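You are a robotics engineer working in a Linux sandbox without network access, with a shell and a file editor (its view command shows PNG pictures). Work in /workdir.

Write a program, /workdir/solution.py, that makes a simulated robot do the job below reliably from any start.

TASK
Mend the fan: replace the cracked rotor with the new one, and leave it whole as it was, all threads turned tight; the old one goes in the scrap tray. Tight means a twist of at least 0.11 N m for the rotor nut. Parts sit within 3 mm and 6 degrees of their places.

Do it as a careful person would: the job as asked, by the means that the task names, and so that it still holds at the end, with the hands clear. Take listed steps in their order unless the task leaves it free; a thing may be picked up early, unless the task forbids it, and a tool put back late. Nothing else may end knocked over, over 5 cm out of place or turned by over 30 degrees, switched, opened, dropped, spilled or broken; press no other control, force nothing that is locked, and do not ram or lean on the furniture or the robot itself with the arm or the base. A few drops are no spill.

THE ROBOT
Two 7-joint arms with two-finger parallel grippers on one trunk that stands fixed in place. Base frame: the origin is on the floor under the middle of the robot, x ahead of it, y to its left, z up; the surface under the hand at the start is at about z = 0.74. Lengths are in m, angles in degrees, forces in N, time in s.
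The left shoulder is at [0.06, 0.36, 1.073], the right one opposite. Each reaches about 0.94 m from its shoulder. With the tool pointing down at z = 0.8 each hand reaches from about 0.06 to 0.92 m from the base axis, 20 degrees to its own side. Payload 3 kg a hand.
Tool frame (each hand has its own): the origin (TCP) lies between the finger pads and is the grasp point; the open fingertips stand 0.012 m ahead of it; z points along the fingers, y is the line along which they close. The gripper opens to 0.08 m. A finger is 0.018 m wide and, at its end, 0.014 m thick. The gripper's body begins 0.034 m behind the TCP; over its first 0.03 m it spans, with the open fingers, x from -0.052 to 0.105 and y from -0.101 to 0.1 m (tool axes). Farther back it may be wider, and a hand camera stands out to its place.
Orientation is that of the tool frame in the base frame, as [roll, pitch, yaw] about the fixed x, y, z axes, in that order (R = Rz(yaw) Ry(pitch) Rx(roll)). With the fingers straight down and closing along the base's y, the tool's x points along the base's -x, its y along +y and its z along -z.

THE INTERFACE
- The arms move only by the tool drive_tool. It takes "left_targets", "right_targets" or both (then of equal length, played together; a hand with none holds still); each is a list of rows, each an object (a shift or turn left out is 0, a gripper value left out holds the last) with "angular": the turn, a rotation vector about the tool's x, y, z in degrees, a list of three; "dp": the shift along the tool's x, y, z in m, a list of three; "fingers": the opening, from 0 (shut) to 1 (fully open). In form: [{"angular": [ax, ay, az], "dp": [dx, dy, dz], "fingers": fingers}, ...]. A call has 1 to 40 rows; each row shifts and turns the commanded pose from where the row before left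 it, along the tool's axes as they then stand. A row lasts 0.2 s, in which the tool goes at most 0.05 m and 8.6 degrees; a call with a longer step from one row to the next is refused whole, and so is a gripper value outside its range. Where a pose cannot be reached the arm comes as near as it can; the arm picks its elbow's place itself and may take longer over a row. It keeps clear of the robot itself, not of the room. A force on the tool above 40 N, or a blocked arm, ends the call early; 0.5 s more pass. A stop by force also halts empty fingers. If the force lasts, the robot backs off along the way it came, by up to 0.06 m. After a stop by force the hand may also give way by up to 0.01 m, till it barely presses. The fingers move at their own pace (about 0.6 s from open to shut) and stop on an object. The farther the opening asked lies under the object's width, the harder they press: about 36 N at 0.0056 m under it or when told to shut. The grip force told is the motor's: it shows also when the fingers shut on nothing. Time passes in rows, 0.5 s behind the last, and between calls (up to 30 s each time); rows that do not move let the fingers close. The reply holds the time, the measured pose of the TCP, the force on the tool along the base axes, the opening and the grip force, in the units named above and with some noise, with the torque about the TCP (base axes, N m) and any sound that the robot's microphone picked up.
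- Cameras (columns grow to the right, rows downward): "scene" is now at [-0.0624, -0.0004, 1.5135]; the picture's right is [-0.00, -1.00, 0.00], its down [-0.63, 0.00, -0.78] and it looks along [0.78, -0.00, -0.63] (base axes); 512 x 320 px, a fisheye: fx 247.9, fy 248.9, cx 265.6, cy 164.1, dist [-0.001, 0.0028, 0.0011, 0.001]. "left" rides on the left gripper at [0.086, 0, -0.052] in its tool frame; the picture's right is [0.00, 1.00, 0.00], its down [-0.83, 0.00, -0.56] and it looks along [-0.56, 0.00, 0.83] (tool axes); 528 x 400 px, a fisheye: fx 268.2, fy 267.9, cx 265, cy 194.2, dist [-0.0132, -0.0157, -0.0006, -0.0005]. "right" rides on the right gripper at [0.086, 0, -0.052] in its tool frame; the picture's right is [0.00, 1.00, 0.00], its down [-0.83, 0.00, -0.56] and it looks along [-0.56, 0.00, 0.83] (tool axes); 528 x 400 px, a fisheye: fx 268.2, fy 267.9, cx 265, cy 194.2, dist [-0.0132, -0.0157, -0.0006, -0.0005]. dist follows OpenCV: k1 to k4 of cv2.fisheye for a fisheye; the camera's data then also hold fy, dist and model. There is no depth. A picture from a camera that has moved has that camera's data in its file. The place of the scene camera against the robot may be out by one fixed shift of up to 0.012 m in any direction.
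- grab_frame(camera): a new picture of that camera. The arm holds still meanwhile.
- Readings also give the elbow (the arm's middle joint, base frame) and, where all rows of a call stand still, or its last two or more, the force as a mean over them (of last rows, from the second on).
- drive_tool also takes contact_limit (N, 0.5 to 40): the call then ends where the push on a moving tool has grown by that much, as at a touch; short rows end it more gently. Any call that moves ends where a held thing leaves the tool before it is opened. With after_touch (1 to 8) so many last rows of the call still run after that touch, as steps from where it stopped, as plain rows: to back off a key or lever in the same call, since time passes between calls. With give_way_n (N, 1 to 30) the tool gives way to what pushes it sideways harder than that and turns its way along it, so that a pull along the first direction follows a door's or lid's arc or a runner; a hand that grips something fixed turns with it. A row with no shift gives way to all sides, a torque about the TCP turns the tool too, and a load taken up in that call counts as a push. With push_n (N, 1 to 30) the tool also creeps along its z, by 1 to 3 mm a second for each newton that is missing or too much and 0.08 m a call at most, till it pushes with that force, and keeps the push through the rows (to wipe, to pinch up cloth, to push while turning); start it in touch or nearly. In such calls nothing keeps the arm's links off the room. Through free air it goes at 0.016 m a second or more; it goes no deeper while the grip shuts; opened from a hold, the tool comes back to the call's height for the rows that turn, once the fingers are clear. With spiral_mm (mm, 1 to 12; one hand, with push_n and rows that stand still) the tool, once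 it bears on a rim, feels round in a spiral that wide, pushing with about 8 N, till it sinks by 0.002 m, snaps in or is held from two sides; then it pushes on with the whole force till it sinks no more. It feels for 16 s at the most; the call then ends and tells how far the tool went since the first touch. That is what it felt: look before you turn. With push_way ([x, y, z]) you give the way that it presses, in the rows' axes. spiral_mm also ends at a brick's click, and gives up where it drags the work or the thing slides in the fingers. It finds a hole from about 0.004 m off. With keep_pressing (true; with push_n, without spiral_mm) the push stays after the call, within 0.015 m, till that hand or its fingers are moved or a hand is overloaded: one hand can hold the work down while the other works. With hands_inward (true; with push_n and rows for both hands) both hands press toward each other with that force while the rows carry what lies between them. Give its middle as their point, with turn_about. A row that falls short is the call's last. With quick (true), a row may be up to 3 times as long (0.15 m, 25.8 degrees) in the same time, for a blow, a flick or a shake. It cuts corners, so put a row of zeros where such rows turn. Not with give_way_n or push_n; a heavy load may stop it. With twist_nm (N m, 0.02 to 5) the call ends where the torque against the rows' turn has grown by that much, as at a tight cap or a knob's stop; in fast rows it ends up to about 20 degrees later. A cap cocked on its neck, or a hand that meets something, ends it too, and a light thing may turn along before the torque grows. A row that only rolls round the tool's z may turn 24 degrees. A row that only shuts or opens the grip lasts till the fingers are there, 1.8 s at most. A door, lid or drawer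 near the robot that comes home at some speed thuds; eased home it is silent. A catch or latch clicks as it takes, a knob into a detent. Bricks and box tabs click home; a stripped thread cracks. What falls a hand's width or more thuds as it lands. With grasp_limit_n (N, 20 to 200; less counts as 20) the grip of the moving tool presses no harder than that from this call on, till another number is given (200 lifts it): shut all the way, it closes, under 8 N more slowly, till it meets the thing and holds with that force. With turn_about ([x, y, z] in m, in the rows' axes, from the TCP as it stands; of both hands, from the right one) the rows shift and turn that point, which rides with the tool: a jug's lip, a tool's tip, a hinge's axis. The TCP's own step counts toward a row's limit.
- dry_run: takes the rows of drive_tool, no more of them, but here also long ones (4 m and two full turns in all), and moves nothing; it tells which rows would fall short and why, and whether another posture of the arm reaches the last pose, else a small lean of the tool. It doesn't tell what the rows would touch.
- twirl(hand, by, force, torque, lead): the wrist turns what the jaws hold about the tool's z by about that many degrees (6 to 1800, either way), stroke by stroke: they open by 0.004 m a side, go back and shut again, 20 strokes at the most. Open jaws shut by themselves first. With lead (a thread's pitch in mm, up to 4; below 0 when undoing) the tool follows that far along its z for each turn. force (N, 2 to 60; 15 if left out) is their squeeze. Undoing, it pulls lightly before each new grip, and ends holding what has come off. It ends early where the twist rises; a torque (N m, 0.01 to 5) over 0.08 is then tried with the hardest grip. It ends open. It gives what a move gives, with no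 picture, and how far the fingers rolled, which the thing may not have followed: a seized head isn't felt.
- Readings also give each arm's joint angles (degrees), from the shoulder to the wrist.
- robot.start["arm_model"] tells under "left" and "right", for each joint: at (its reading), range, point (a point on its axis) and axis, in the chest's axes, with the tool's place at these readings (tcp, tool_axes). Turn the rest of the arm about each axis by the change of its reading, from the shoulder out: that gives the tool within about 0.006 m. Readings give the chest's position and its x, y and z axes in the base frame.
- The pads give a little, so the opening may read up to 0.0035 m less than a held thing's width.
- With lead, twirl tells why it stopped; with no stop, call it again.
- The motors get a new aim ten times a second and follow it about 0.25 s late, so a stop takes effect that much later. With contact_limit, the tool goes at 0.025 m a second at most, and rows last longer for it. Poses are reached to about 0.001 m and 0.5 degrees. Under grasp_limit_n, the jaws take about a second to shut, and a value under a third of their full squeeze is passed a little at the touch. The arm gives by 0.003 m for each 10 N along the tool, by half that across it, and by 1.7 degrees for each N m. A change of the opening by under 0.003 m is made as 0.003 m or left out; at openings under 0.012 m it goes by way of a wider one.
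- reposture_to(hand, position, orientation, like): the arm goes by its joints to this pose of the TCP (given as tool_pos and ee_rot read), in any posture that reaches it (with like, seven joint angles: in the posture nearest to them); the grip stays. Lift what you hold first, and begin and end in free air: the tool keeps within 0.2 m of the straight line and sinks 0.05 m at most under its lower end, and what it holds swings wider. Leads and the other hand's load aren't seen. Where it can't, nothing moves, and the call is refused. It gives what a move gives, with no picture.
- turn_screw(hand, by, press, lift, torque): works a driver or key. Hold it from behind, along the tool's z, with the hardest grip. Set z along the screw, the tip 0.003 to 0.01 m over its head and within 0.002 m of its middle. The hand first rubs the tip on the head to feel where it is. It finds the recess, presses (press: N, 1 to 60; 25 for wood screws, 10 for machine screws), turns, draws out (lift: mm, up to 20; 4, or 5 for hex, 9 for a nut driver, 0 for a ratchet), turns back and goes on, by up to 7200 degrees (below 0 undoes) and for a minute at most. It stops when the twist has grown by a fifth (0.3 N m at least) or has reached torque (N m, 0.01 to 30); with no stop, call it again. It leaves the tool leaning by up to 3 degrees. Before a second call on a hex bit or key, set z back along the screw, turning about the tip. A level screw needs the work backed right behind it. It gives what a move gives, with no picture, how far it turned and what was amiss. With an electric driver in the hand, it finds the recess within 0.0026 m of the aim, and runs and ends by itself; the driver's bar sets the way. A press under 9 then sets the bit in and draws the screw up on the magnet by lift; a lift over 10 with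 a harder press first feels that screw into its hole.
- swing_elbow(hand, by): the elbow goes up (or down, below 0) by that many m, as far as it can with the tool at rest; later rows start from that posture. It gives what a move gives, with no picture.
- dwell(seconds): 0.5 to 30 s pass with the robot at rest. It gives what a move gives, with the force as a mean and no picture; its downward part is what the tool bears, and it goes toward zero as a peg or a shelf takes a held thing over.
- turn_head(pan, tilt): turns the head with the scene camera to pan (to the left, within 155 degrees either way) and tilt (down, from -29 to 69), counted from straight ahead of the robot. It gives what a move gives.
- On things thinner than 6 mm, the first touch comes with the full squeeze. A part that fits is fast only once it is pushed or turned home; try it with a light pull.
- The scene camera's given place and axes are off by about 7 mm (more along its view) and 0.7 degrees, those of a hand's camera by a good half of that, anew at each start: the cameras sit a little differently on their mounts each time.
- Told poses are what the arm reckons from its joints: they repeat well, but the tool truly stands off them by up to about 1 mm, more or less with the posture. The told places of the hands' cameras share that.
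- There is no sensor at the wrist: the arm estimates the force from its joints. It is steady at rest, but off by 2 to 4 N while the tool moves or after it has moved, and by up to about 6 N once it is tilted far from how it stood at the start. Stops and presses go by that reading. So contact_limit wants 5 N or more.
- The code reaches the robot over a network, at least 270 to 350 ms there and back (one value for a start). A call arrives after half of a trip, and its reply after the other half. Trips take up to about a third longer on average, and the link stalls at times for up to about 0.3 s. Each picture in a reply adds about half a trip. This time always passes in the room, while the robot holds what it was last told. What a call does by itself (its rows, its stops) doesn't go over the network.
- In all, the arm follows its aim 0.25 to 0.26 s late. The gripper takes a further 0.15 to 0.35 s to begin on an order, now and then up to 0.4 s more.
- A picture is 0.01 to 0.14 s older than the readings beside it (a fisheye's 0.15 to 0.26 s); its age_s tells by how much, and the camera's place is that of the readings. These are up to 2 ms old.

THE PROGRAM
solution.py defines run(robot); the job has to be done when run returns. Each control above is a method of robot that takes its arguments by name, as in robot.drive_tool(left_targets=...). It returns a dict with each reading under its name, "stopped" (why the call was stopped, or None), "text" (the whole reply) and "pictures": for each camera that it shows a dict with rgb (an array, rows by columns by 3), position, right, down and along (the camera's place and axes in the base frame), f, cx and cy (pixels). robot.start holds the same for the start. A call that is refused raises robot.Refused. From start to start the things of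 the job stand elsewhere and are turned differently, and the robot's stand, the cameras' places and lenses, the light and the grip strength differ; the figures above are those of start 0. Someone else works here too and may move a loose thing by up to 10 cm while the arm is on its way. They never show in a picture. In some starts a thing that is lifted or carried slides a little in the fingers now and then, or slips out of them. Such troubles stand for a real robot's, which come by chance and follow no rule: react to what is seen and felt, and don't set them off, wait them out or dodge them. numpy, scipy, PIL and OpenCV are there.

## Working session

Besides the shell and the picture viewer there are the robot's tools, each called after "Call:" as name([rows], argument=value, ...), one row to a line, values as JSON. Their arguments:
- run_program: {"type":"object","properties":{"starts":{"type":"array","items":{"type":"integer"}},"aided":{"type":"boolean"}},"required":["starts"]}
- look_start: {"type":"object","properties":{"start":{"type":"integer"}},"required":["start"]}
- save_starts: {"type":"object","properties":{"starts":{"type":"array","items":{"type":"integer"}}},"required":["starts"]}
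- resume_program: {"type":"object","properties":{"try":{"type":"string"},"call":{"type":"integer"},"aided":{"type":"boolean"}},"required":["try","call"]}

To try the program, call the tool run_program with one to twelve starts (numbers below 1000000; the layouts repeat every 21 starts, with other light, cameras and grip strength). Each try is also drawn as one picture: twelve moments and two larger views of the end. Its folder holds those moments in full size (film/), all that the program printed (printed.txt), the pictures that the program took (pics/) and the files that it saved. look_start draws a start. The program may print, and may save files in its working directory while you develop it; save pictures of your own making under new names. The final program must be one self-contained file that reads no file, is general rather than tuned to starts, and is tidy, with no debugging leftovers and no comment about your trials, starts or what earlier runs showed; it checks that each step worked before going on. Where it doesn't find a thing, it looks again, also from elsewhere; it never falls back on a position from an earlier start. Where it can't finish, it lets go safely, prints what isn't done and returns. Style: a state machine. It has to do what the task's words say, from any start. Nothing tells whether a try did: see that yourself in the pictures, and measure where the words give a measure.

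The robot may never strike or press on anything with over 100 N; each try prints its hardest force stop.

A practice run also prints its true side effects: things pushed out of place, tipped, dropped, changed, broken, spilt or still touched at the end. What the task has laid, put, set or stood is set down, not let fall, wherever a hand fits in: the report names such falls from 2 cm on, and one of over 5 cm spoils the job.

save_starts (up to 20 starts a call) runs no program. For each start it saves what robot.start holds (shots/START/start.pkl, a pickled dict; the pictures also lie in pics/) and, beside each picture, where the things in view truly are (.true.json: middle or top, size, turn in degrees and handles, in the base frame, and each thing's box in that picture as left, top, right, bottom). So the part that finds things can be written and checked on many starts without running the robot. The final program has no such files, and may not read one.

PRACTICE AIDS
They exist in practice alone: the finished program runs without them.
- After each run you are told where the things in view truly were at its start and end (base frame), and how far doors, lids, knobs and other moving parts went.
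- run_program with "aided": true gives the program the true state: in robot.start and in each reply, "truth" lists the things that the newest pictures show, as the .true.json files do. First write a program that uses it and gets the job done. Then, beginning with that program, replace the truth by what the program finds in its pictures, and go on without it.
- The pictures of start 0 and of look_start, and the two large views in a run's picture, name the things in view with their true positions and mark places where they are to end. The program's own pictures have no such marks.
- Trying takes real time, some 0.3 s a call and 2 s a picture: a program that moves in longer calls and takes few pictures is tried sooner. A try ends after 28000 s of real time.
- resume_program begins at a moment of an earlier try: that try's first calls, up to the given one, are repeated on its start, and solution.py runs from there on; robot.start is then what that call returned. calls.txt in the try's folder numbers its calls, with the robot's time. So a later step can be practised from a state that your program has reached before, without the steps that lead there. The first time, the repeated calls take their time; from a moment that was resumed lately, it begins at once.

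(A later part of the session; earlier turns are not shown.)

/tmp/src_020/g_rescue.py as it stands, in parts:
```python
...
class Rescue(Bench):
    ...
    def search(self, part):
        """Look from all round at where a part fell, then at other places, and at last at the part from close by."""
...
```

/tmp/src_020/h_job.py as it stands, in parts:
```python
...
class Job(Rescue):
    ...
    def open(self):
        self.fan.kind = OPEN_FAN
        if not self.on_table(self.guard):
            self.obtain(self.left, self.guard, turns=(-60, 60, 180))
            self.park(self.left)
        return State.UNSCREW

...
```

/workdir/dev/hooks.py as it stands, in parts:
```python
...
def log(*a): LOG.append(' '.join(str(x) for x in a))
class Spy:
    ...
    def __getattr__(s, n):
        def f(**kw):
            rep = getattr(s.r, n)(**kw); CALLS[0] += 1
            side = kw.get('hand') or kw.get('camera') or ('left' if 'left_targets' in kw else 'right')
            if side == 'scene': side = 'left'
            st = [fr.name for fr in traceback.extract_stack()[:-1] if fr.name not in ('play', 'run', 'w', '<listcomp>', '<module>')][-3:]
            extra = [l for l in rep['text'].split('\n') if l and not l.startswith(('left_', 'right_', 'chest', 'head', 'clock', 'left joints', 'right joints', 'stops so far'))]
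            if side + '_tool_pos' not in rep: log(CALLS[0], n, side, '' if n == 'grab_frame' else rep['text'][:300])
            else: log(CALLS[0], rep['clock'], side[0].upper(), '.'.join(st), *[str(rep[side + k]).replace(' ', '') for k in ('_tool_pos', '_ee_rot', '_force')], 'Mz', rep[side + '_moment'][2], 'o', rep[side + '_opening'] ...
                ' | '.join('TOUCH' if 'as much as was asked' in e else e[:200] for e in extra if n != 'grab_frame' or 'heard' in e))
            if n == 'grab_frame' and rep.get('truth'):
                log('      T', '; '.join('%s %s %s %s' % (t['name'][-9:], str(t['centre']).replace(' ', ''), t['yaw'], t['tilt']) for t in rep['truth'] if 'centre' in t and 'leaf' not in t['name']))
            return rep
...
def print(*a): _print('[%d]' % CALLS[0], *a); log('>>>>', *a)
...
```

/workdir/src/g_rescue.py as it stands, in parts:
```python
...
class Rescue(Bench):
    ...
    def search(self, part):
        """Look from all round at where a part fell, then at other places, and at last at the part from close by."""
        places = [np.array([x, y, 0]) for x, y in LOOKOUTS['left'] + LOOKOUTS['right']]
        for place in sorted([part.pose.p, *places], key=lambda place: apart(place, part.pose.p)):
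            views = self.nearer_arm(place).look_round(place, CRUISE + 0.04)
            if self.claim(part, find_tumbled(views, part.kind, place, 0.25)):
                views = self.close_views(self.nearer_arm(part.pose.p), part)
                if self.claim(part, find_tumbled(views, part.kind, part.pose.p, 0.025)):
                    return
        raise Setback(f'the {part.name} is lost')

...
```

Call:
run_program(starts=[4,5,6,7,22,23,29,32,34,36,39,41], aided=true)

```text
start 4: the program ran to its end; ended at 1125 s after 356 calls; force stops 0; side effects: none; picture: runs/020_start4/film.png
truly, at the start (base frame, m): new rotor middle [0.896, 0.136, 0.754], turned 177.0 degrees; front fan guard middle [0.699, 0.25, 0.901], turned -90.0 degrees; rotor nut middle [0.71, 0.25, 0.891], turned -90.0 degrees; guard clip middle [0.611, 0.25, 0.89], turned -90.0 degrees; guard clip middle [0.76, 0.164, 0.89], turned -90.0 degrees; guard clip middle [0.76, 0.336, 0.89], turned -90.0 degrees; cracked rotor middle [0.71, 0.243, 0.866], turned -90.0 degrees; scrap tray top [0.805, -0.15, 0.744], turned -90.0 degrees; little desk fan middle [0.699, 0.25, 0.816], turned -90.0 degrees
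truly, at the end (base frame, m): new rotor middle [0.703, 0.271, 0.866], turned 144.0 degrees; front fan guard middle [0.697, 0.267, 0.901], turned -94.0 degrees; rotor nut middle [0.709, 0.267, 0.891], turned 95.0 degrees; guard clip middle [0.61, 0.273, 0.89], turned -117.0 degrees; guard clip middle [0.753, 0.178, 0.89], turned -75.0 degrees; guard clip middle [0.764, 0.349, 0.89], turned 68.0 degrees; cracked rotor middle [0.803, -0.158, 0.758], turned -105.0 degrees; scrap tray top [0.805, -0.15, 0.744], turned -90.0 degrees; little desk fan middle [0.698, 0.268, 0.816], turned -94.0 degrees
[356] The fan is mended and the cracked rotor is in the tray.

start 5: the program ran to its end; ended at 972 s after 299 calls; force stops 0; side effects: none; picture: runs/020_start5/film.png
truly, at the start (base frame, m): new rotor middle [0.697, 0.005, 0.754], turned -99.0 degrees; front fan guard middle [0.699, 0.2, 0.901], turned -90.0 degrees; rotor nut middle [0.71, 0.2, 0.891], turned -90.0 degrees; guard clip middle [0.611, 0.2, 0.89], turned -90.0 degrees; guard clip middle [0.76, 0.114, 0.89], turned -90.0 degrees; guard clip middle [0.76, 0.286, 0.89], turned -90.0 degrees; cracked rotor middle [0.71, 0.193, 0.866], turned -90.0 degrees; scrap tray top [0.805, -0.2, 0.744], turned -90.0 degrees; little desk fan middle [0.699, 0.2, 0.816], turned -90.0 degrees; scrap tray middle [0.805, -0.2, 0.752], turned -90.0 degrees
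truly, at the end (base frame, m): new rotor middle [0.703, 0.204, 0.866], turned 152.0 degrees; front fan guard middle [0.698, 0.2, 0.901], turned -89.0 degrees; rotor nut middle [0.709, 0.2, 0.891], turned -93.0 degrees; guard clip middle [0.611, 0.198, 0.89], turned -128.0 degrees; guard clip middle [0.761, 0.116, 0.89], turned -64.0 degrees; guard clip middle [0.757, 0.287, 0.89], turned 16.0 degrees; cracked rotor middle [0.797, -0.202, 0.758], turned -164.0 degrees; scrap tray top [0.805, -0.2, 0.744], turned -90.0 degrees; little desk fan middle [0.699, 0.2, 0.816], turned -89.0 degrees
[205] While trying to put the guard back: the guard is no longer where it was.
[299] The fan is mended and the cracked rotor is in the tray.

start 6: the program ran to its end; ended at 1012 s after 317 calls; force stops 0; side effects: none; picture: runs/020_start6/film.png
truly, at the start (base frame, m): new rotor middle [0.695, -0.092, 0.754], turned 88.0 degrees; front fan guard middle [0.749, 0.1, 0.901], turned -90.0 degrees; rotor nut middle [0.76, 0.1, 0.891], turned -90.0 degrees; guard clip middle [0.661, 0.1, 0.89], turned -90.0 degrees; guard clip middle [0.81, 0.014, 0.89], turned -90.0 degrees; guard clip middle [0.81, 0.186, 0.89], turned -90.0 degrees; cracked rotor middle [0.76, 0.093, 0.866], turned -90.0 degrees; scrap tray top [0.855, -0.3, 0.744], turned -90.0 degrees; little desk fan middle [0.749, 0.1, 0.816], turned -90.0 degrees; scrap tray middle [0.855, -0.3, 0.752], turned -90.0 degrees
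truly, at the end (base frame, m): new rotor middle [0.768, 0.103, 0.866], turned 27.0 degrees; front fan guard middle [0.75, 0.101, 0.901], turned -94.0 degrees; rotor nut middle [0.762, 0.1, 0.891], turned -93.0 degrees; guard clip middle [0.663, 0.106, 0.89], turned -102.0 degrees; guard clip middle [0.806, 0.011, 0.89], turned 89.0 degrees; guard clip middle [0.816, 0.182, 0.89], turned 37.0 degrees; cracked rotor middle [0.853, -0.306, 0.758], turned -120.0 degrees; scrap tray top [0.855, -0.3, 0.744], turned -90.0 degrees
[157] While trying to put the new rotor on: the new rotor is no longer where it was.
[317] The fan is mended and the cracked rotor is in the tray.

start 7: the program ran to its end; ended at 1085 s after 346 calls; force stops 0; side effects: none; picture: runs/020_start7/film.png
truly, at the start (base frame, m): new rotor middle [0.817, -0.01, 0.754], turned -73.0 degrees; front fan guard middle [0.699, 0.2, 0.901], turned -90.0 degrees; rotor nut middle [0.71, 0.2, 0.891], turned -90.0 degrees; guard clip middle [0.611, 0.2, 0.89], turned -90.0 degrees; guard clip middle [0.76, 0.114, 0.89], turned -90.0 degrees; guard clip middle [0.76, 0.286, 0.89], turned -90.0 degrees; cracked rotor middle [0.71, 0.193, 0.866], turned -90.0 degrees; scrap tray top [0.805, -0.2, 0.744], turned -90.0 degrees; little desk fan middle [0.699, 0.2, 0.816], turned -90.0 degrees
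truly, at the end (base frame, m): new rotor middle [0.709, 0.202, 0.866], turned 22.0 degrees; front fan guard middle [0.69, 0.201, 0.901], turned -99.0 degrees; rotor nut middle [0.702, 0.199, 0.891], turned 79.0 degrees; guard clip middle [0.604, 0.213, 0.89], turned -90.0 degrees; guard clip middle [0.738, 0.107, 0.89], turned -96.0 degrees; guard clip middle [0.763, 0.276, 0.89], turned 3.0 degrees; cracked rotor middle [0.799, -0.199, 0.758], turned -165.0 degrees; scrap tray top [0.805, -0.2, 0.744], turned -90.0 degrees; little desk fan middle [0.691, 0.2, 0.816], turned -98.0 degrees
[316] While trying to press the clips home: the clip is no longer where it was.
[346] The fan is mended and the cracked rotor is in the tray.

start 22: the program ran to its end; ended at 1099 s after 351 calls; force stops 0; side effects: none; picture: runs/020_start22/film.png
truly, at the start (base frame, m): new rotor middle [0.775, -0.111, 0.754], turned 13.0 degrees; front fan guard middle [0.749, 0.1, 0.901], turned -90.0 degrees; rotor nut middle [0.76, 0.1, 0.891], turned -90.0 degrees; guard clip middle [0.661, 0.1, 0.89], turned -90.0 degrees; guard clip middle [0.81, 0.014, 0.89], turned -90.0 degrees; guard clip middle [0.81, 0.186, 0.89], turned -90.0 degrees; cracked rotor middle [0.76, 0.093, 0.866], turned -90.0 degrees; scrap tray top [0.855, -0.3, 0.744], turned -90.0 degrees; little desk fan middle [0.749, 0.1, 0.816], turned -90.0 degrees
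truly, at the end (base frame, m): new rotor middle [0.76, 0.093, 0.866], turned -89.0 degrees; front fan guard middle [0.748, 0.099, 0.901], turned -89.0 degrees; rotor nut middle [0.759, 0.1, 0.891], turned -88.0 degrees; guard clip middle [0.66, 0.099, 0.89], turned 65.0 degrees; guard clip middle [0.81, 0.015, 0.89], turned -79.0 degrees; guard clip middle [0.808, 0.187, 0.89], turned 74.0 degrees; cracked rotor middle [0.85, -0.305, 0.758], turned -124.0 degrees; scrap tray top [0.855, -0.3, 0.744], turned -90.0 degrees
[30] While trying to bring the new rotor within reach: the new rotor is no longer where it was.
[267] While trying to press the clips home: a clip did not snap home.
[351] The fan is mended and the cracked rotor is in the tray.

start 23: the program ran to its end; ended at 1009 s after 322 calls; force stops 0; side effects: none; picture: runs/020_start23/film.png
truly, at the start (base frame, m): new rotor middle [0.755, -0.098, 0.754], turned 177.0 degrees; front fan guard middle [0.699, 0.1, 0.901], turned -90.0 degrees; rotor nut middle [0.71, 0.1, 0.891], turned -90.0 degrees; guard clip middle [0.611, 0.1, 0.89], turned -90.0 degrees; guard clip middle [0.76, 0.014, 0.89], turned -90.0 degrees; guard clip middle [0.76, 0.186, 0.89], turned -90.0 degrees; cracked rotor middle [0.71, 0.093, 0.866], turned -90.0 degrees; scrap tray top [0.805, -0.3, 0.744], turned -90.0 degrees; little desk fan middle [0.699, 0.1, 0.816], turned -90.0 degrees; scrap tray middle [0.805, -0.3, 0.752], turned -90.0 degrees
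truly, at the end (base frame, m): new rotor middle [0.703, 0.102, 0.866], turned 148.0 degrees; front fan guard middle [0.697, 0.099, 0.901], turned -93.0 degrees; rotor nut middle [0.709, 0.099, 0.891], turned -94.0 degrees; guard clip middle [0.61, 0.102, 0.89], turned -132.0 degrees; guard clip middle [0.755, 0.011, 0.89], turned -104.0 degrees; guard clip middle [0.761, 0.183, 0.89], turned -36.0 degrees; cracked rotor middle [0.802, -0.308, 0.758], turned -104.0 degrees; scrap tray top [0.805, -0.3, 0.744], turned -90.0 degrees; scrap tray middle [0.805, -0.3, 0.752], turned -90.0 degrees
[322] The fan is mended and the cracked rotor is in the tray.

start 29: the program ran to its end; ended at 1007 s after 332 calls; force stops 0; side effects: none; picture: runs/020_start29/film.png
truly, at the start (base frame, m): new rotor middle [0.843, -0.075, 0.754], turned -93.0 degrees; front fan guard middle [0.699, 0.15, 0.901], turned -90.0 degrees; rotor nut middle [0.71, 0.15, 0.891], turned -90.0 degrees; guard clip middle [0.611, 0.15, 0.89], turned -90.0 degrees; guard clip middle [0.76, 0.064, 0.89], turned -90.0 degrees; guard clip middle [0.76, 0.236, 0.89], turned -90.0 degrees; cracked rotor middle [0.71, 0.143, 0.866], turned -90.0 degrees; scrap tray top [0.805, -0.25, 0.744], turned -90.0 degrees; little desk fan middle [0.699, 0.15, 0.816], turned -90.0 degrees; scrap tray middle [0.805, -0.25, 0.752], turned -90.0 degrees
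truly, at the end (base frame, m): new rotor middle [0.709, 0.142, 0.866], turned -99.0 degrees; front fan guard middle [0.698, 0.151, 0.901], turned -100.0 degrees; rotor nut middle [0.709, 0.15, 0.891], turned -101.0 degrees; guard clip middle [0.611, 0.166, 0.89], turned -141.0 degrees; guard clip middle [0.744, 0.057, 0.89], turned -81.0 degrees; guard clip middle [0.772, 0.227, 0.89], turned 3.0 degrees; cracked rotor middle [0.803, -0.259, 0.758], turned -105.0 degrees; scrap tray top [0.805, -0.25, 0.744], turned -90.0 degrees; little desk fan middle [0.699, 0.152, 0.816], turned -99.0 degrees
[332] The fan is mended and the cracked rotor is in the tray.

start 32: the program ran to its end; ended at 1822 s after 597 calls; force stops 0; side effects: none; picture: runs/020_start32/film.png
truly, at the start (base frame, m): new rotor middle [0.804, -0.042, 0.754], turned 179.0 degrees; front fan guard middle [0.749, 0.15, 0.901], turned -90.0 degrees; rotor nut middle [0.76, 0.15, 0.891], turned -90.0 degrees; guard clip middle [0.661, 0.15, 0.89], turned -90.0 degrees; guard clip middle [0.81, 0.064, 0.89], turned -90.0 degrees; guard clip middle [0.81, 0.236, 0.89], turned -90.0 degrees; cracked rotor middle [0.76, 0.143, 0.866], turned -90.0 degrees; scrap tray top [0.855, -0.25, 0.744], turned -90.0 degrees; little desk fan middle [0.749, 0.15, 0.816], turned -90.0 degrees
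truly, at the end (base frame, m): new rotor middle [0.753, 0.154, 0.866], turned 145.0 degrees; front fan guard middle [0.748, 0.152, 0.901], turned -96.0 degrees; rotor nut middle [0.759, 0.15, 0.891], turned -94.0 degrees; guard clip middle [0.661, 0.161, 0.89], turned -98.0 degrees; guard clip middle [0.798, 0.059, 0.89], turned 63.0 degrees; guard clip middle [0.818, 0.229, 0.89], turned 51.0 degrees; cracked rotor middle [0.848, -0.251, 0.758], turned -165.0 degrees; scrap tray top [0.855, -0.25, 0.744], turned -90.0 degrees
[266] While trying to press the clips home: the clip slipped out of the fingers.
[298] While trying to press the clips home: the fingers cannot get at the clip.
[385] While trying to press the clips home: the clip slipped out of the fingers.
[442] While trying to press the clips home: the left arm stopped: stopped in row 15 (left hand): the arm was blocked (forearm on something outside); the commanded pose is now the measured one.
[461] While trying to press the clips home: the left arm stopped: stopped in row 10 (left hand): the arm was blocked (forearm on something outside); the commanded pose is now the measured one.
[597] The fan is mended and the cracked rotor is in the tray.

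start 34: the program ran to its end; ended at 1204 s after 372 calls; force stops 0; side effects: none; picture: runs/020_start34/film.png
truly, at the start (base frame, m): new rotor middle [0.745, 0.056, 0.754], turned -79.0 degrees; front fan guard middle [0.749, 0.25, 0.901], turned -90.0 degrees; rotor nut middle [0.76, 0.25, 0.891], turned -90.0 degrees; guard clip middle [0.661, 0.25, 0.89], turned -90.0 degrees; guard clip middle [0.81, 0.164, 0.89], turned -90.0 degrees; guard clip middle [0.81, 0.336, 0.89], turned -90.0 degrees; cracked rotor middle [0.76, 0.243, 0.866], turned -90.0 degrees; scrap tray top [0.855, -0.15, 0.744], turned -90.0 degrees; scrap tray middle [0.855, -0.15, 0.752], turned -90.0 degrees; little desk fan middle [0.749, 0.25, 0.816], turned -90.0 degrees
truly, at the end (base frame, m): new rotor middle [0.745, 0.248, 0.866], turned 164.0 degrees; front fan guard middle [0.756, 0.237, 0.901], turned 22.0 degrees; rotor nut middle [0.752, 0.246, 0.891], turned -135.0 degrees; guard clip middle [0.654, 0.261, 0.89], turned -115.0 degrees; guard clip middle [0.788, 0.154, 0.89], turned -79.0 degrees; guard clip middle [0.813, 0.324, 0.89], turned -116.0 degrees; cracked rotor middle [0.855, -0.144, 0.758], turned 105.0 degrees; scrap tray top [0.855, -0.15, 0.744], turned -90.0 degrees; little desk fan middle [0.741, 0.248, 0.816], turned -98.0 degrees
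[96] While trying to lift the guard off: the guard slipped out of the fingers.
[353] While trying to lay the cracked rotor in the scrap tray: the cracked rotor is no longer where it was.
[372] The fan is mended and the cracked rotor is in the tray.

start 36: the program ran to its end; ended at 1363 s after 453 calls; force stops 0; side effects: none; picture: runs/020_start36/film.png
truly, at the start (base frame, m): new rotor middle [0.716, -0.016, 0.754], turned 98.0 degrees; front fan guard middle [0.749, 0.2, 0.901], turned -90.0 degrees; rotor nut middle [0.76, 0.2, 0.891], turned -90.0 degrees; guard clip middle [0.661, 0.2, 0.89], turned -90.0 degrees; guard clip middle [0.81, 0.114, 0.89], turned -90.0 degrees; guard clip middle [0.81, 0.286, 0.89], turned -90.0 degrees; cracked rotor middle [0.76, 0.193, 0.866], turned -90.0 degrees; scrap tray top [0.855, -0.2, 0.744], turned -90.0 degrees; little desk fan middle [0.749, 0.2, 0.816], turned -90.0 degrees; scrap tray middle [0.855, -0.2, 0.752], turned -90.0 degrees
truly, at the end (base frame, m): new rotor middle [0.765, 0.202, 0.866], turned 29.0 degrees; front fan guard middle [0.747, 0.199, 0.901], turned -90.0 degrees; rotor nut middle [0.759, 0.199, 0.891], turned -89.0 degrees; guard clip middle [0.66, 0.198, 0.89], turned 76.0 degrees; guard clip middle [0.809, 0.114, 0.89], turned -73.0 degrees; guard clip middle [0.807, 0.286, 0.89], turned 11.0 degrees; cracked rotor middle [0.859, -0.193, 0.758], turned 75.0 degrees; scrap tray top [0.855, -0.2, 0.744], turned -90.0 degrees; little desk fan middle [0.748, 0.199, 0.816], turned -89.0 degrees
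[140] While trying to put the new rotor on: the new rotor is no longer where it was.
[229] While trying to put the guard back: the guard slipped out of the fingers.
[327] While trying to press the clips home: the clip slipped out of the fingers.
[453] The fan is mended and the cracked rotor is in the tray.

start 39: the program ran to its end; ended at 981 s after 309 calls; force stops 0; side effects: none; picture: runs/020_start39/film.png
truly, at the start (base frame, m): new rotor middle [0.816, -0.042, 0.754], turned 13.0 degrees; front fan guard middle [0.699, 0.15, 0.901], turned -90.0 degrees; rotor nut middle [0.71, 0.15, 0.891], turned -90.0 degrees; guard clip middle [0.611, 0.15, 0.89], turned -90.0 degrees; guard clip middle [0.76, 0.064, 0.89], turned -90.0 degrees; guard clip middle [0.76, 0.236, 0.89], turned -90.0 degrees; cracked rotor middle [0.71, 0.143, 0.866], turned -90.0 degrees; scrap tray top [0.805, -0.25, 0.744], turned -90.0 degrees; little desk fan middle [0.699, 0.15, 0.816], turned -90.0 degrees; scrap tray middle [0.805, -0.25, 0.752], turned -90.0 degrees
truly, at the end (base frame, m): new rotor middle [0.709, 0.141, 0.866], turned -91.0 degrees; front fan guard middle [0.697, 0.15, 0.901], turned -92.0 degrees; rotor nut middle [0.709, 0.149, 0.891], turned -78.0 degrees; guard clip middle [0.61, 0.151, 0.89], turned -145.0 degrees; guard clip middle [0.756, 0.062, 0.89], turned -72.0 degrees; guard clip middle [0.76, 0.233, 0.89], turned 22.0 degrees; cracked rotor middle [0.802, -0.259, 0.758], turned -105.0 degrees; scrap tray top [0.805, -0.25, 0.744], turned -90.0 degrees; little desk fan middle [0.698, 0.149, 0.816], turned -91.0 degrees
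[309] The fan is mended and the cracked rotor is in the tray.

start 41: the program ran to its end; ended at 1104 s after 365 calls; force stops 0; side effects: none; picture: runs/020_start41/film.png
truly, at the start (base frame, m): new rotor middle [0.78, -0.007, 0.754], turned -71.0 degrees; front fan guard middle [0.699, 0.2, 0.901], turned -90.0 degrees; rotor nut middle [0.71, 0.2, 0.891], turned -90.0 degrees; guard clip middle [0.611, 0.2, 0.89], turned -90.0 degrees; guard clip middle [0.76, 0.114, 0.89], turned -90.0 degrees; guard clip middle [0.76, 0.286, 0.89], turned -90.0 degrees; cracked rotor middle [0.71, 0.193, 0.866], turned -90.0 degrees; scrap tray top [0.805, -0.2, 0.744], turned -90.0 degrees; scrap tray middle [0.805, -0.2, 0.752], turned -90.0 degrees; little desk fan middle [0.699, 0.2, 0.816], turned -90.0 degrees
truly, at the end (base frame, m): new rotor middle [0.71, 0.192, 0.866], turned -92.0 degrees; front fan guard middle [0.699, 0.2, 0.901], turned -91.0 degrees; rotor nut middle [0.71, 0.2, 0.891], turned -97.0 degrees; guard clip middle [0.611, 0.203, 0.89], turned -163.0 degrees; guard clip middle [0.757, 0.112, 0.89], turned -89.0 degrees; guard clip middle [0.762, 0.284, 0.89], turned 9.0 degrees; cracked rotor middle [0.799, -0.2, 0.758], turned -170.0 degrees; scrap tray top [0.805, -0.2, 0.744], turned -90.0 degrees; little desk fan middle [0.7, 0.2, 0.816], turned -92.0 degrees
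[19] While trying to bring the new rotor within reach: the new rotor is no longer where it was.
[365] The fan is mended and the cracked rotor is in the tray.
```

```bash
cd /workdir; cp -r src /tmp/src_020; for s in 39 41; do echo "== $s"; awk '/STATE SCREW/{p=1} /STATE CLOSE/{p=0} p' runs/020_start$s/log.txt | grep -e twirl -e tighten -e ' nut [-0-9]' -e 'fan True' | sed 's/the commanded pose is now the measured one//' | cut -c1-260; done
```

```text
== 39
193 665.1 L _run_code.screw.twirl [0.7089,0.149,0.9026] [179.7,0.4,-13.9] [0.2,-1.5,0.4] Mz -0.01 o 0.0448 g 0.1 fingers rolled: 720.0 | strokes: 5
      fan True [0.7105 0.1484 0.74  ] yaw 0.4 tilt 0.0 q 0.52
      nut 0.005509306390493518 [0.7106 0.1485 0.8855] yaw 0.4 tilt 0.0 q 0.74
196 730.2 L _run_code.screw.twirl [0.7093,0.1488,0.9011] [-179.7,-0.6,-54.1] [0.5,0.4,0.6] Mz -0.19 o 0.0449 g 0.1 fingers rolled: 940.0 | strokes: 6
      nut 0.0025878103067340508 [0.7106 0.1484 0.8826] yaw 0.4 tilt 0.0 q 0.68
199 781.0 L _run_code.screw.twirl [0.7094,0.1486,0.8979] [-179.3,0.3,40.6] [-0.4,-0.4,0.9] Mz -0.07 o 0.0447 g 0.0 fingers rolled: 492.0 | strokes: 5 | stopped: the twist at the wrist rose to the torque asked for
      fan True [0.7105 0.1486 0.74  ] yaw -0.0 tilt 0.0 q 0.54
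      nut 0.00045701497256100954 [0.7104 0.1487 0.8805] yaw -0.0 tilt 0.0 q 0.80
202 784.3 L screw.tighten.jaws [0.7103,0.1496,0.8957] [-180.0,0.4,40.6] [-0.6,2.3,1.1] Mz -0.06 o 0.0287 g 29.0 
203 785.7 L screw.tighten.move [0.7103,0.1495,0.8957] [-180.0,0.4,40.0] [-0.4,2.3,-0.1] Mz 0.15 o 0.0287 g 29.1 
204 787.1 L screw.tighten.move [0.7103,0.1492,0.8957] [-180.0,0.4,39.2] [-0.5,2.3,0.0] Mz 0.27 o 0.0287 g 28.8 
205 788.6 L screw.tighten.move [0.7102,0.1486,0.8958] [179.9,0.2,37.7] [-0.9,-0.1,1.2] Mz 0.43 o 0.0287 g 29.4 
206 790.0 L screw.tighten.move [0.7102,0.1487,0.8959] [179.9,0.2,36.7] [0.0,-0.2,1.6] Mz 0.59 o 0.0287 g 28.7 
207 791.3 L screw.tighten.jaws [0.7103,0.1487,0.8959] [-180.0,0.2,36.0] [0.3,0.1,1.2] Mz -0.07 o 0.0457 g 0.1 
== 41
202 691.4 L _run_code.screw.twirl [0.71,0.2,0.9003] [-179.4,1.3,-13.1] [-0.8,-2.2,0.3] Mz -0.03 o 0.0451 g 0.1 fingers rolled: 720.0 | strokes: 5
      fan True [0.7102 0.1992 0.74  ] yaw 0.5 tilt 0.0 q 0.73
      nut 0.004638334788266474 [0.7101 0.1991 0.8846] yaw 0.5 tilt 0.0 q 0.59
205 757.8 L _run_code.screw.twirl [0.7094,0.2,0.8969] [-179.4,0.2,-54.2] [-0.3,-1.2,0.6] Mz -0.1 o 0.0451 g 0.1 fingers rolled: 940.0 | strokes: 6
      fan True [0.71   0.1992 0.74  ] yaw 1.0 tilt 0.0 q 0.89
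      nut 0.0013371744676864417 [0.71   0.1991 0.8813] yaw 1.0 tilt 0.0 q 0.52
208 810.1 L _run_code.screw.twirl [0.7087,0.2001,0.8949] [179.8,0.4,44.5] [-1.0,-0.2,0.8] Mz -0.04 o 0.0456 g 0.0 fingers rolled: 492.0 | strokes: 5 | stopped: the twist at the wrist rose to the torque asked for
      fan True [0.7099 0.1994 0.74  ] yaw 2.8 tilt 0.0 q 0.77
      nut -0.000565431594269139 [0.7099 0.1993 0.8794] yaw 2.8 tilt 0.0 q 0.67
211 813.6 L screw.tighten.jaws [0.7092,0.2003,0.8946] [-179.9,-0.2,44.6] [-3.8,3.5,1.2] Mz -0.19 o 0.0292 g 34.0 
212 815.1 L screw.tighten.move [0.7097,0.2006,0.8946] [-179.8,-0.2,43.7] [-5.5,3.8,1.0] Mz 0.07 o 0.0292 g 33.9 
213 816.5 L screw.tighten.move [0.7097,0.2006,0.8946] [-179.9,-0.2,42.6] [-2.9,3.7,0.3] Mz 0.06 o 0.0292 g 34.1 
214 817.9 L screw.tighten.move [0.7097,0.2006,0.8946] [-179.8,-0.2,41.4] [-2.7,2.9,0.8] Mz 0.02 o 0.0292 g 34.2 
215 819.5 L screw.tighten.move [0.7097,0.2006,0.8946] [-179.8,-0.2,40.3] [-3.5,3.2,1.4] Mz 0.0 o 0.0292 g 33.6 
216 820.8 L screw.tighten.move [0.7097,0.2006,0.8946] [-179.8,-0.2,39.0] [-3.7,2.9,1.2] Mz 0.06 o 0.0292 g 34.1 
217 822.2 L screw.tighten.move [0.7097,0.2006,0.8946] [-179.8,-0.2,37.8] [-3.3,3.5,0.8] Mz 0.04 o 0.0292 g 34.1 
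218 823.7 L screw.tighten.move [0.7097,0.2006,0.8945] [-179.8,-0.2,36.6] [-2.8,3.4,0.7] Mz 0.0 o 0.0292 g 34.1 
219 825.1 L screw.tighten.move [0.7097,0.2006,0.8945] [-179.8,-0.2,35.5] [-2.6,2.5,1.1] Mz 0.02 o 0.0292 g 34.4 
220 826.5 L screw.tighten.move [0.7095,0.2005,0.8945] [-179.8,-0.2,34.5] [-2.7,2.2,1.0] Mz 0.21 o 0.0292 g 34.5 
221 827.9 L screw.tighten.move [0.7097,0.2007,0.8946] [-180.0,0.0,32.6] [-5.1,3.9,1.7] Mz -0.05 o 0.0292 g 33.5 
222 829.4 L screw.tighten.move [0.7096,0.2006,0.8946] [180.0,0.0,32.0] [-3.3,3.2,1.0] Mz 0.17 o 0.0292 g 34.3 
223 830.8 L screw.tighten.move [0.71,0.2008,0.8945] [180.0,0.0,30.2] [-3.9,3.3,1.1] Mz -0.01 o 0.0292 g 33.6 
224 832.8 L screw.tighten.jaws [0.71,0.2008,0.8945] [-180.0,0.0,30.3] [-0.9,-0.5,0.0] Mz -0.14 o 0.0462 g 0.1 
      fan True [0.7115 0.2004 0.74  ] yaw 1.3 tilt 0.0 q 0.72
      nut -0.0004649838664544381 [0.7115 0.2003 0.8795] yaw 1.3 tilt 0.0 q 0.65
227 847.5 L _run_code.screw.twirl [0.7104,0.2009,0.8947] [180.0,-0.1,28.3] [0.4,-0.9,0.4] Mz -0.1 o 0.0461 g 0.1 fingers rolled: 1.0 | strokes: 2 | stopped: the twist at the wrist rose to the torque asked for
      fan True [0.7115 0.2007 0.74  ] yaw -1.1 tilt 0.0 q 0.74
      nut -0.00048307737415820284 [0.7115 0.2007 0.8795] yaw -1.1 tilt 0.0 q 0.70
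230 851.0 L screw.tighten.jaws [0.7113,0.2014,0.8945] [-179.9,0.0,28.3] [-0.4,1.3,0.9] Mz -0.22 o 0.0289 g 33.9 
231 852.4 L screw.tighten.move [0.7113,0.2014,0.8945] [-180.0,-0.1,27.4] [-0.4,0.7,0.7] Mz 0.13 o 0.0289 g 34.3 
232 853.8 L screw.tighten.move [0.7113,0.2014,0.8945] [-180.0,-0.1,26.2] [-1.1,1.0,0.9] Mz -0.04 o 0.0289 g 34.1 
233 855.2 L screw.tighten.move [0.7113,0.2014,0.8945] [-179.9,-0.1,25.0] [-0.5,1.3,0.2] Mz -0.04 o 0.0289 g 33.9 
234 856.6 L screw.tighten.move [0.7112,0.2013,0.8945] [-179.9,-0.1,24.0] [-0.4,1.9,0.5] Mz 0.09 o 0.0289 g 33.7 
235 858.1 L screw.tighten.move [0.7112,0.2013,0.8945] [-179.9,-0.1,22.9] [-0.4,2.7,0.2] Mz 0.19 o 0.0287 g 33.7 
236 859.5 L screw.tighten.move [0.7112,0.2011,0.8945] [180.0,-0.1,21.7] [0.1,0.0,0.2] Mz 0.18 o 0.0287 g 34.2 
237 860.9 L screw.tighten.move [0.7113,0.2012,0.8945] [180.0,-0.1,20.6] [0.1,0.2,-0.1] Mz 0.38 o 0.0287 g 34.3 
238 863.1 L screw.tighten.move [0.7112,0.2012,0.8944] [179.9,-0.1,19.3] [-0.4,0.2,0.2] Mz 0.12 o 0.0287 g 34.2 
239 864.5 L screw.tighten.move [0.7112,0.201,0.8944] [180.0,0.0,17.8] [-1.1,-1.2,-0.7] Mz 0.04 o 0.0287 g 34.3 
240 866.0 L screw.tighten.move [0.7111,0.2013,0.8944] [-179.9,0.0,16.7] [-2.6,-0.1,-2.6] Mz 0.19 o 0.0287 g 33.8 
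241 867.4 L screw.tighten.move [0.7125,0.202,0.8945] [-179.9,0.0,15.3] [-1.3,2.0,-2.7] Mz -0.01 o 0.0287 g 34.2 
242 868.8 L screw.tighten.move [0.7129,0.2006,0.8946] [179.9,-0.1,13.7] [1.9,-0.4,-2.3] Mz -0.06 o 0.0287 g 33.7 
243 871.0 L screw.tighten.jaws [0.7117,0.2011,0.8953] [179.9,-0.1,13.7] [0.1,-1.3,1.2] Mz -0.08 o 0.0457 g 0.1 
      fan True [0.7133 0.1995 0.74  ] yaw -3.5 tilt 0.0 q 0.67
      nut -0.00038275555350131274 [0.7133 0.1994 0.8796] yaw -3.5 tilt 0.0 q 0.55
246 885.4 L _run_code.screw.twirl [0.7134,0.2005,0.8954] [180.0,-0.2,11.8] [-1.5,0.8,0.0] Mz -0.16 o 0.0449 g 0.1 fingers rolled: 1.0 | strokes: 2 | stopped: the twist at the wrist rose to the torque asked for
      fan True [0.7134 0.1996 0.74  ] yaw -3.9 tilt 0.0 q 0.64
      nut -6.821590907590824e-06 [0.7135 0.1997 0.88  ] yaw -3.9 tilt 0.0 q 0.62
249 888.3 L screw.tighten.jaws [0.7132,0.2006,0.8954] [179.9,-0.2,11.9] [-2.6,2.6,-0.7] Mz -0.01 o 0.0286 g 34.1 
250 889.8 L screw.tighten.move [0.7132,0.2006,0.8954] [179.9,-0.1,11.3] [-2.4,2.7,0.1] Mz 0.18 o 0.0286 g 33.8 
251 891.2 L screw.tighten.move [0.7132,0.2006,0.8954] [179.9,-0.1,10.1] [-2.2,2.3,-0.4] Mz 0.13 o 0.0286 g 34.0 
252 892.6 L screw.tighten.move [0.7132,0.2006,0.8954] [179.9,-0.1,9.0] [-2.6,3.0,-0.5] Mz 0.14 o 0.0286 g 33.8 
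253 894.0 L screw.tighten.move [0.7136,0.2003,0.8954] [179.9,-0.1,7.9] [-1.5,2.8,-1.0] Mz 0.35 o 0.0286 g 33.8 
254 895.4 L screw.tighten.move [0.7135,0.2002,0.8954] [179.9,-0.1,7.0] [-0.8,-0.3,-1.6] Mz 0.51 o 0.0286 g 34.2 
255 896.9 L screw.tighten.jaws [0.7136,0.2002,0.8954] [179.9,-0.1,6.0] [-1.4,0.4,-2.0] Mz -0.1 o 0.0456 g 0.1 
```

```bash
cd /workdir; cat > tools/nut.py <<'E'
import sys,re,glob
for d in sorted(glob.glob(f'/workdir/runs/{sys.argv[1]}_start*'),key=lambda x:int(x.split('start')[1])):
    p=0; out=[]
    for l in open(d+'/log.txt'):
        if 'STATE' in l: 
            if 'STATE SCREW' in l: p=1
            elif p: p=2
        if not p: continue
        if l.startswith('      T'):
            g=lambda n:(re.search(n+r' \[[^\]]*\] (\S+)',l) or [0,'nan'])[1]
            out.append('<n%+.0f f%.0f>'%((float(g('rotor nut'))-float(g('desk fan'))+180)%360-180,float(g('desk fan'))+90) if g('desk fan')!='nan' else '<N%s>'%g('rotor nut'))
            if p==2: break
        m=re.search(r'rolled: (\S+)',l)
        if m: out.append('R'+m[1][:-2])
        if 'tighten' in l: out.append('%d'%(100*float(re.search(r'Mz (\S+)',l)[1]))+('j' if 'jaws' in l else ''))
        if 'heard' in l: out.append(l[l.index('heard'):][:20])
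    print(d.split('start')[1],' '.join(out))
E
python3 tools/nut.py 020; grep -h heard runs/020*/log.txt | sed 's/.*heard: //' | cut -c1-24 | sort | uniq -c
```

```text
4 <n+150 f-1> <n+150 f-1> <n-170 f-1> R720 <n-169 f-1> R940 <n-31 f-1> R492 <n-164 f-1> 2j 19 22 20 23 24 19 28 28 32 28 26 8 -18j <n-171 f-1> R1 <n-170 f-3> 8j 12 24 23 33 48 10j <n-170 f-5>
5 <n-22 f1> <n-22 f1> <n-7 f1> R720 <n-3 f1> R930 <n+147 f1> R492 <n+2 f1> 13j 28 28 22 21 25 20 28 34 43 20j <n-5 f1>
6 <n+19 f-1> <n+19 f-1> <n+2 f-1> R720 <n-1 f-1> R930 <n+147 f-1> R503 <n+1 f-1> 6j 14 17 41 37 14j <n+0 f-3>
7 <n-109 f1> <n-109 f1> <n+179 f1> R720 <n-178 f0> R940 <n-40 f0> R492 <n-172 f0> -15j 1 -4 -2 -3 10 0 12 5 8 3 -4 1 -15j <n+178 f0> R2 <n-180 f0> -9j 4 -1 24 36 22 21 22 19 24 16 10 18 -20j <n+178 f-2> R2 <n+179 f-2> -10j 14 17 26 24 35 48 3j <n+177 f-3>
22 <n+19 f1> <n+19 f1> <n+4 f1> R720 <n+0 f1> R930 <n+147 f1> R492 <n+9 f1> 0j 18 14 20 21 20 28 24 36 31 6j <n+1 f1>
23 <n-31 f1> <n-31 f1> <n-1 f1> R720 <n-1 f1> R940 <n+137 f1> R467 <n+6 f1> -9j 0 13 24 13 19 -1 12 32 26 23 11 9 -6j <n-2 f0> R2 <n+1 f0> -10j 2 5 -6 25 22 40 42 19j <n-2 f-2>
29 <n-30 f1> <n-30 f1> <n+0 f1> R720 <n-2 f1> R940 <n+136 f1> R466 <n+7 f-1> -6j 8 -3 5 10 14 15 14 17 21 16 6 14 -11j <n-2 f-2> R2 <n+2 f-3> -14j 3 5 12 16 18 13 17 20 32 40 -8j <n-1 f-8>
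32 <n+17 f0> <n+17 f0> <n+1 f0> R720 <n+2 f0> R930 <n+151 f0> R492 <n+9 f0> -8j 6 3 1 6 -1 18 18 16 7 9 5 11 -16j <n+3 f-1> R1 <n+6 f-1> 5j 10 7 8 23 40 27 48 -5j <n+2 f-4>
34 <n-6 f-1> <n-6 f-1> <n-36 f-1> R720 <n-23 f-8> R920 <n+140 f-8> R492 <n-33 f-8> 11j 26 25 35 38 17j <n-37 f-8>
36 <n-26 f0> <n-26 f0> <n+1 f0> R720 <n+0 f0> R920 <n+160 f0> R491 <n+9 f0> -2j 20 15 13 25 28 31 32 10j <n+1 f0>
39 <n-17 f1> <n-17 f1> <n+15 f1> R720 <n+15 f1> R940 <n+157 f1> R492 <n+14 f0> -6j 15 27 43 59 -7j <n+13 f-1>
41 <n-37 f0> <n-37 f0> <n-37 f0> <n-37 f0> <n-5 f0> R720 <n-2 f0> R940 <n+138 f0> R492 <n+3 f-3> -19j 7 6 2 0 6 4 0 2 21 -5 17 -1 -14j <n-5 f-5> R1 <n-1 f-5> -22j 13 -4 -4 9 19 18 38 12 4 19 -1 -6 -8j <n-6 f-11> R1 <n-3 f-11> -1j 18 13 14 35 51 -10j <n-5 f-13>
     36 pop
     33 snap
      3 snap | hardest press of 
      1 thud | stopped in row 11
      1 thud | stopped in row 15
```

```bash
cd /workdir; cat > tools/sl.sh <<'E'
#!/bin/bash
# sl.sh run/start from to name : compact log with the truth of one kind of part
f=/workdir/runs/${1/\//_start}/log.txt
python3 - "$f" "$2" "$3" "$4" <<'P'
import sys,re
f,a,b,name=sys.argv[1:]; n=0; last=None
for l in open(f):
    m=re.match(r'(\d+) ',l)
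    if m: n=int(m[1])
    if not int(a)<=n<=int(b): continue
    if l.startswith('      T'):
        t=[x.strip()[10:] for x in l[7:].split(';') if name in x]
        new=[x for x in t if x not in (last or [])]
        if new: print('      T',n,*new)
        last=(last or [])+t
    elif 'grab_frame' in l or 'look_at' in l or 'close_views' in l or 'STATE' in l or 'halted' in l: pass
    else: print(re.sub(r' Mz \S+| g \S+|; the commanded.*','',l.rstrip())[:210])
P
E
chmod +x tools/sl.sh; tools/sl.sh 020/32 262 345 clip
```

```text
262 894.6 L pick.sink.feel [0.7232,0.4095,0.7598] [-179.7,2.8,179.7] [0.3,0.7,0.2] o 0.0369
263 896.1 L pick.grasp.jaws [0.7232,0.4095,0.7599] [-179.7,2.8,179.7] [0.2,0.8,0.4] o 0.0149
264 897.7 L obtain.pick.move [0.7234,0.4094,0.7804] [-179.7,2.8,179.7] [-0.5,0.3,-1.9] o 0.0149
265 900.8 L thread_on.travel.move [0.7607,0.2148,0.9796] [179.9,2.7,153.6] [-2.3,0.2,-0.9] o 0.0 heard: thud | stopped in row 11 (left hand): the held thing left the tool
>>>> While trying to press the clips home: the clip slipped out of the fingers.
      T 268 [0.771,0.404,0.749] -84.0 0 [0.664,0.268,0.748] -112.0 90 [0.721,0.35,0.749] -15.0 0
      search clip [0.6625 0.2696 0.7555] yaw -81.2 tilt 166.2 [ 0.2327 -0.0529 -0.9711] q 0.65
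>>>> While trying to press the clips home: the fingers cannot get at the clip.
      search clip [0.6569 0.2728 0.7487] yaw -33.7 tilt 95.0 [ 0.9067 -0.4127 -0.0868] q 0.86
315 1056.8 L stand_up.travel.move [0.6648,0.2691,0.7823] [179.8,1.0,155.5] [-1.6,-0.5,-0.3] o 0.0273
316 1061.3 L recover.stand_up.feel [0.6655,0.2683,0.7528] [179.9,1.0,155.4] [-0.9,-0.6,-1.2] o 0.0273 TOUCH
317 1062.8 L stand_up.grasp.jaws [0.6656,0.2683,0.7528] [179.9,1.0,155.5] [-0.9,-0.4,-1.3] o 0.0149
318 1066.2 L recover.stand_up.feel [0.6659,0.2684,0.8023] [179.9,1.0,155.4] [-0.7,-1.2,-2.3] o 0.0149
319 1068.7 L recover.stand_up.move [0.6663,0.2681,1.0094] [179.8,1.0,155.5] [-2.2,-1.6,-0.5] o 0.0149
      T 320 [0.665,0.268,1.004] -115.0 90
      hold clip [9.9 0.1 3.3] d [-0.   0.1 -0.7] [-0.  -0.5 -1.9] [0.6574 0.2723 1.006 ] yaw -31.8 tilt 94.5 q 0.90
321 1078.3 L set_down.travel.move [0.7048,0.4032,0.7886] [177.9,25.4,128.8] [0.3,-0.6,-0.6] o 0.0149
      T 322 [0.705,0.402,0.784] -146.0 115
      hold clip [10.2  0.2  3.6] d [0.4 0.1 0.3] [-0.  -0.  -0.3] [0.7002 0.4094 0.781 ] yaw -57.0 tilt 70.0 q 0.50
323 1081.0 L park.set_down.feel [0.7052,0.4036,0.7626] [177.9,25.4,128.8] [0.6,0.3,-0.3] o 0.0149
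324 1083.5 L set_down.sink.feel [0.7052,0.4034,0.7559] [177.9,25.4,128.8] [-0.5,-0.2,-1.0] o 0.0149 TOUCH
325 1084.7 L set_down.release.jaws [0.7052,0.4035,0.7561] [177.9,25.4,128.8] [0.3,-0.6,-0.8] o 0.0268
326 1086.0 L set_down.release.move [0.6965,0.4126,0.7811] [177.9,25.4,128.8] [0.1,-0.4,-0.9] o 0.0269
      T 328 [0.711,0.395,0.748] -140.0 90
      search clip [0.7066 0.4016 0.7473] yaw -71.4 tilt 89.4 [ 0.6467 -0.7626  0.011 ] q 0.84
343 1142.6 L stand_up.travel.move [0.7131,0.3944,0.7894] [-180.0,-29.4,130.3] [-2.7,0.4,-1.0] o 0.0273
344 1147.4 L recover.stand_up.feel [0.713,0.3941,0.7556] [-180.0,-29.4,130.3] [-1.0,-0.7,-0.5] o 0.0273 TOUCH
345 1148.8 L stand_up.grasp.jaws [0.713,0.3932,0.7555] [-180.0,-29.4,130.3] [-0.4,-0.6,-1.0] o 0.0149
```

```bash
cd /workdir; tools/sl.sh 020/32 346 545 clip | grep -e '  T' -e search -e '>>>' -e stopped -e 'stand_up.travel' -e 'set_down.travel' -e hold | cut -c1-170; echo; tools/sl.sh 020/36 326 400 clip | grep -e '  T' -e search -e '>>>' -e stopped -e 'stand_up.travel' -e 'set_down.travel'| cut -c1-170;  tools/sl.sh 020/36 227 290 guard | grep -e '  T' -e search -e '>>>' -e stopped -e 'stand_up.travel' | cut -c1-170; tools/sl.sh 020/34 94 130 guard | grep -e '  T' -e search -e '>>>' -e stopped -e 'stand_up.travel' | cut -c1-170
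```

```text
      T 348 [0.771,0.404,0.749] -84.0 0 [0.712,0.394,1.003] -140.0 90 [0.721,0.35,0.749] -15.0 0
      hold clip [ 7.   0.  11.2] d [ 1.8  0.  -1.1] [ 0.   0.4 -0.5] [0.706  0.4021 1.0044] yaw -70.7 tilt 89.8 q 0.81
349 1163.2 L set_down.travel.move [0.701,0.4084,0.7922] [179.3,30.5,-128.5] [-0.8,0.8,-1.3] o 0.0149
      T 350 [0.704,0.412,0.787] -49.0 150
      hold clip [ 6.8  0.  10.7] d [-0.1  0.  -0.6] [ 0.   0.1 -0.4] [0.7006 0.4081 0.7795] yaw 30.9 tilt 30.0 q 0.71
      T 356 [0.699,0.408,0.749] -51.0 180
      search clip [0.6989 0.409  0.7575] yaw -55.5 tilt 178.9 [-0.0138  0.0122 -0.9998] q 0.98
380 1251.6 L stand_up.travel.move [0.7015,0.408,0.979] [-151.5,-30.4,-88.5] [1.2,-0.1,-1.4] o 0.0266
381 1254.8 L stand_up.travel.move [0.6991,0.4079,0.7906] [179.7,-46.7,-41.3] [0.0,1.0,-2.7] o 0.0266
384 1262.6 L recover.stand_up.feel [0.6991,0.4083,0.7784] [179.8,-46.7,-41.3] [0.4,0.6,-0.7] o 0.0 stopped in row 6 (left hand): the held thing left the tool
>>>> While trying to press the clips home: the clip slipped out of the fingers.
      T 387 [0.658,0.438,0.748] 61.0 87
      search clip [0.6645 0.4358 0.7467] yaw -176.4 tilt 87.9 [-0.8651  0.5002  0.0368] q 0.71
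411 1345.6 L stand_up.travel.move [0.6598,0.4401,0.9789] [-153.8,-22.4,-82.2] [-0.8,-0.1,-1.3] o 0.0268
412 1349.0 L stand_up.travel.move [0.6576,0.4397,0.7909] [-179.9,-40.0,-30.2] [-0.6,1.6,-1.4] o 0.0268
      T 417 [0.658,0.44,1.002] 64.0 88
      hold clip [ 0.4 -0.  11.4] d [ 0.9 -0.  -1. ] [ 0.   0.9 -0.2] [0.6647 0.4363 1.002 ] yaw -176.2 tilt 88.7 q 0.47
418 1371.3 L set_down.travel.move [0.699,0.4122,0.7898] [179.6,18.7,131.4] [-0.1,0.7,-1.6] o 0.0147
      T 419 [0.703,0.407,0.786] 162.0 146
      hold clip [ 1.7 -0.  11.5] d [1.3 0.  0.2] [-0.   0.7  0.2] [0.7004 0.4107 0.7784] yaw -14.7 tilt 30.8 q 0.45
      T 425 [0.714,0.39,0.748] -137.0 87
      search clip [0.7097 0.3973 0.7476] yaw 147.5 tilt 89.7 [ 0.6048 -0.7963  0.0047] q 0.74
440 1436.3 L stand_up.travel.move [0.7166,0.3892,0.7889] [180.0,-29.7,127.3] [-1.2,0.8,-1.8] o 0.0265
441 1439.9 L recover.stand_up.feel [0.7168,0.3888,0.7641] [180.0,-29.7,127.3] [-1.7,0.6,-1.8] o 0.0265 the left forearm leant on something, up to 23 N | stopped in row 15
>>>> While trying to press the clips home: the left arm stopped: stopped in row 15 (left hand): the arm was blocked (forearm on something outside)
      search clip [0.7105 0.3982 0.7464] yaw 138.7 tilt 82.3 [ 0.468  -0.8735  0.1341] q 0.67
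459 1497.7 L stand_up.travel.move [0.7148,0.39,0.7901] [-179.9,-34.2,118.3] [-1.9,-0.2,-1.5] o 0.0268
>>>> While trying to press the clips home: the left arm stopped: stopped in row 10 (left hand): the arm was blocked (forearm on something outside)
      search clip [0.7192 0.3841 0.7473] yaw -70.5 tilt 89.1 [-0.5593  0.8288  0.0159] q 0.93
478 1560.8 L stand_up.travel.move [0.7177,0.3909,0.9775] [-155.5,-35.0,-94.9] [-0.4,0.1,-0.7] o 0.0268 hardest press of base, trunk or arm so far: 45 N
479 1563.8 L stand_up.travel.move [0.7144,0.3917,0.7889] [179.8,-46.8,-56.3] [0.7,-0.1,-1.3] o 0.0268 hardest press of base, trunk or arm so far: 45 N
      T 484 [0.716,0.39,1.0] -142.0 88
      hold clip [ 0.  -0.  12.5] d [-0.  -0.   0.8] [-0.  -0.2  0.4] [0.7204 0.3839 0.9991] yaw -71.1 tilt 88.8 q 0.95
485 1584.7 L set_down.travel.move [0.6973,0.4139,0.7869] [180.0,21.8,134.7] [-0.9,0.9,-1.2] o 0.0148 hardest press of base, trunk or arm so far: 45 N
      T 486 [0.701,0.409,0.783] 112.0 19
      hold clip [ 1.1  0.  13.3] d [1.  0.  0.8] [-0.   0.8  0.1] [0.7001 0.4111 0.7742] yaw 119.7 tilt 21.0 q 1.00
      T 492 [0.699,0.413,0.749] 114.0 0
      search clip [0.6996 0.4138 0.7396] yaw 81.2 tilt 2.1 [-0.0343  0.011   0.9994] q 0.95
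      T 527 [0.798,0.061,0.93] 62.0 1
      hold clip [ 3.1  0.4 21. ] d [1.7 0.4 1.8] [ 0.1 -0.2 -0.1] [0.7973 0.0628 0.9208] yaw 28.7 tilt 0.3 q 0.89
      T 543 [0.8,0.058,0.89] 64.0 0

326 1018.3 L obtain.pick.move [0.7131,0.5025,0.7803] [179.8,0.2,-164.8] [2.2,0.9,-1.8] o 0.0 stopped in row 4 (left hand): the held thing left the tool
>>>> While trying to press the clips home: the clip slipped out of the fingers.
      T 329 [0.713,0.503,0.749] -105.0 0 [0.809,0.114,0.89] -73.0 0 [0.807,0.286,0.89] 11.0 0
      search clip [0.7114 0.503  0.756 ] yaw -170.5 tilt 175.1 [ 0.058  -0.062  -0.9964] q 0.90
352 1095.8 L stand_up.travel.move [0.7109,0.5011,0.7901] [178.1,-43.2,119.2] [0.4,-2.4,-0.5] o 0.0265
      T 357 [0.711,0.502,1.002] -104.0 1
358 1122.3 L set_down.travel.move [0.7199,0.4481,0.7878] [-178.9,22.0,138.2] [0.1,-0.2,1.8] o 0.0152
      T 359 [0.725,0.443,0.785] -108.0 65
      T 365 [0.724,0.446,0.748] -132.0 90
      search clip [0.7293 0.4388 0.7482] yaw 146.5 tilt 94.9 [-0.6792  0.7289 -0.0859] q 0.74
380 1187.2 L stand_up.travel.move [0.7242,0.4445,0.9782] [-154.8,-35.1,-86.5] [2.0,-0.8,-0.7] o 0.0271
381 1190.2 L stand_up.travel.move [0.7224,0.4438,0.7897] [180.0,-47.0,-47.2] [2.4,-1.0,-0.1] o 0.0271
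      T 386 [0.722,0.444,1.001] -137.0 90
387 1211.0 L set_down.travel.move [0.7162,0.4517,0.7866] [179.9,28.0,136.4] [1.2,0.2,-0.8] o 0.0152
      T 388 [0.721,0.446,0.785] 97.0 15
      T 394 [0.719,0.451,0.749] 101.0 0
228 820.7 L thread_on.travel.move [0.7185,0.6688,0.8967] [180.0,0.0,-165.2] [0.8,0.7,-1.5] o 0.0 stopped in row 3 (left hand): the held thing left the tool
>>>> While trying to put the guard back: the guard slipped out of the fingers.
      T 231 [0.714,0.658,0.763] -17.0 0
      search guard [0.7162 0.6685 0.7393] yaw 72.3 tilt 0.0 [ 0.0001 -0.0003  1.    ] q 0.93
      T 257 [0.747,0.199,0.946] -92.0 0
      T 263 [0.748,0.2,0.901] -90.0 0
95 224.3 L set_down.travel.move [0.6982,0.7097,0.9119] [-179.9,-0.4,-164.3] [-0.6,0.0,-1.1] o 0.0 heard: thud | stopped in row 15 (left hand): the held thing left the too
>>>> While trying to lift the guard off: the guard slipped out of the fingers.
      T 98 [0.671,0.69,0.763] 43.0 0
```

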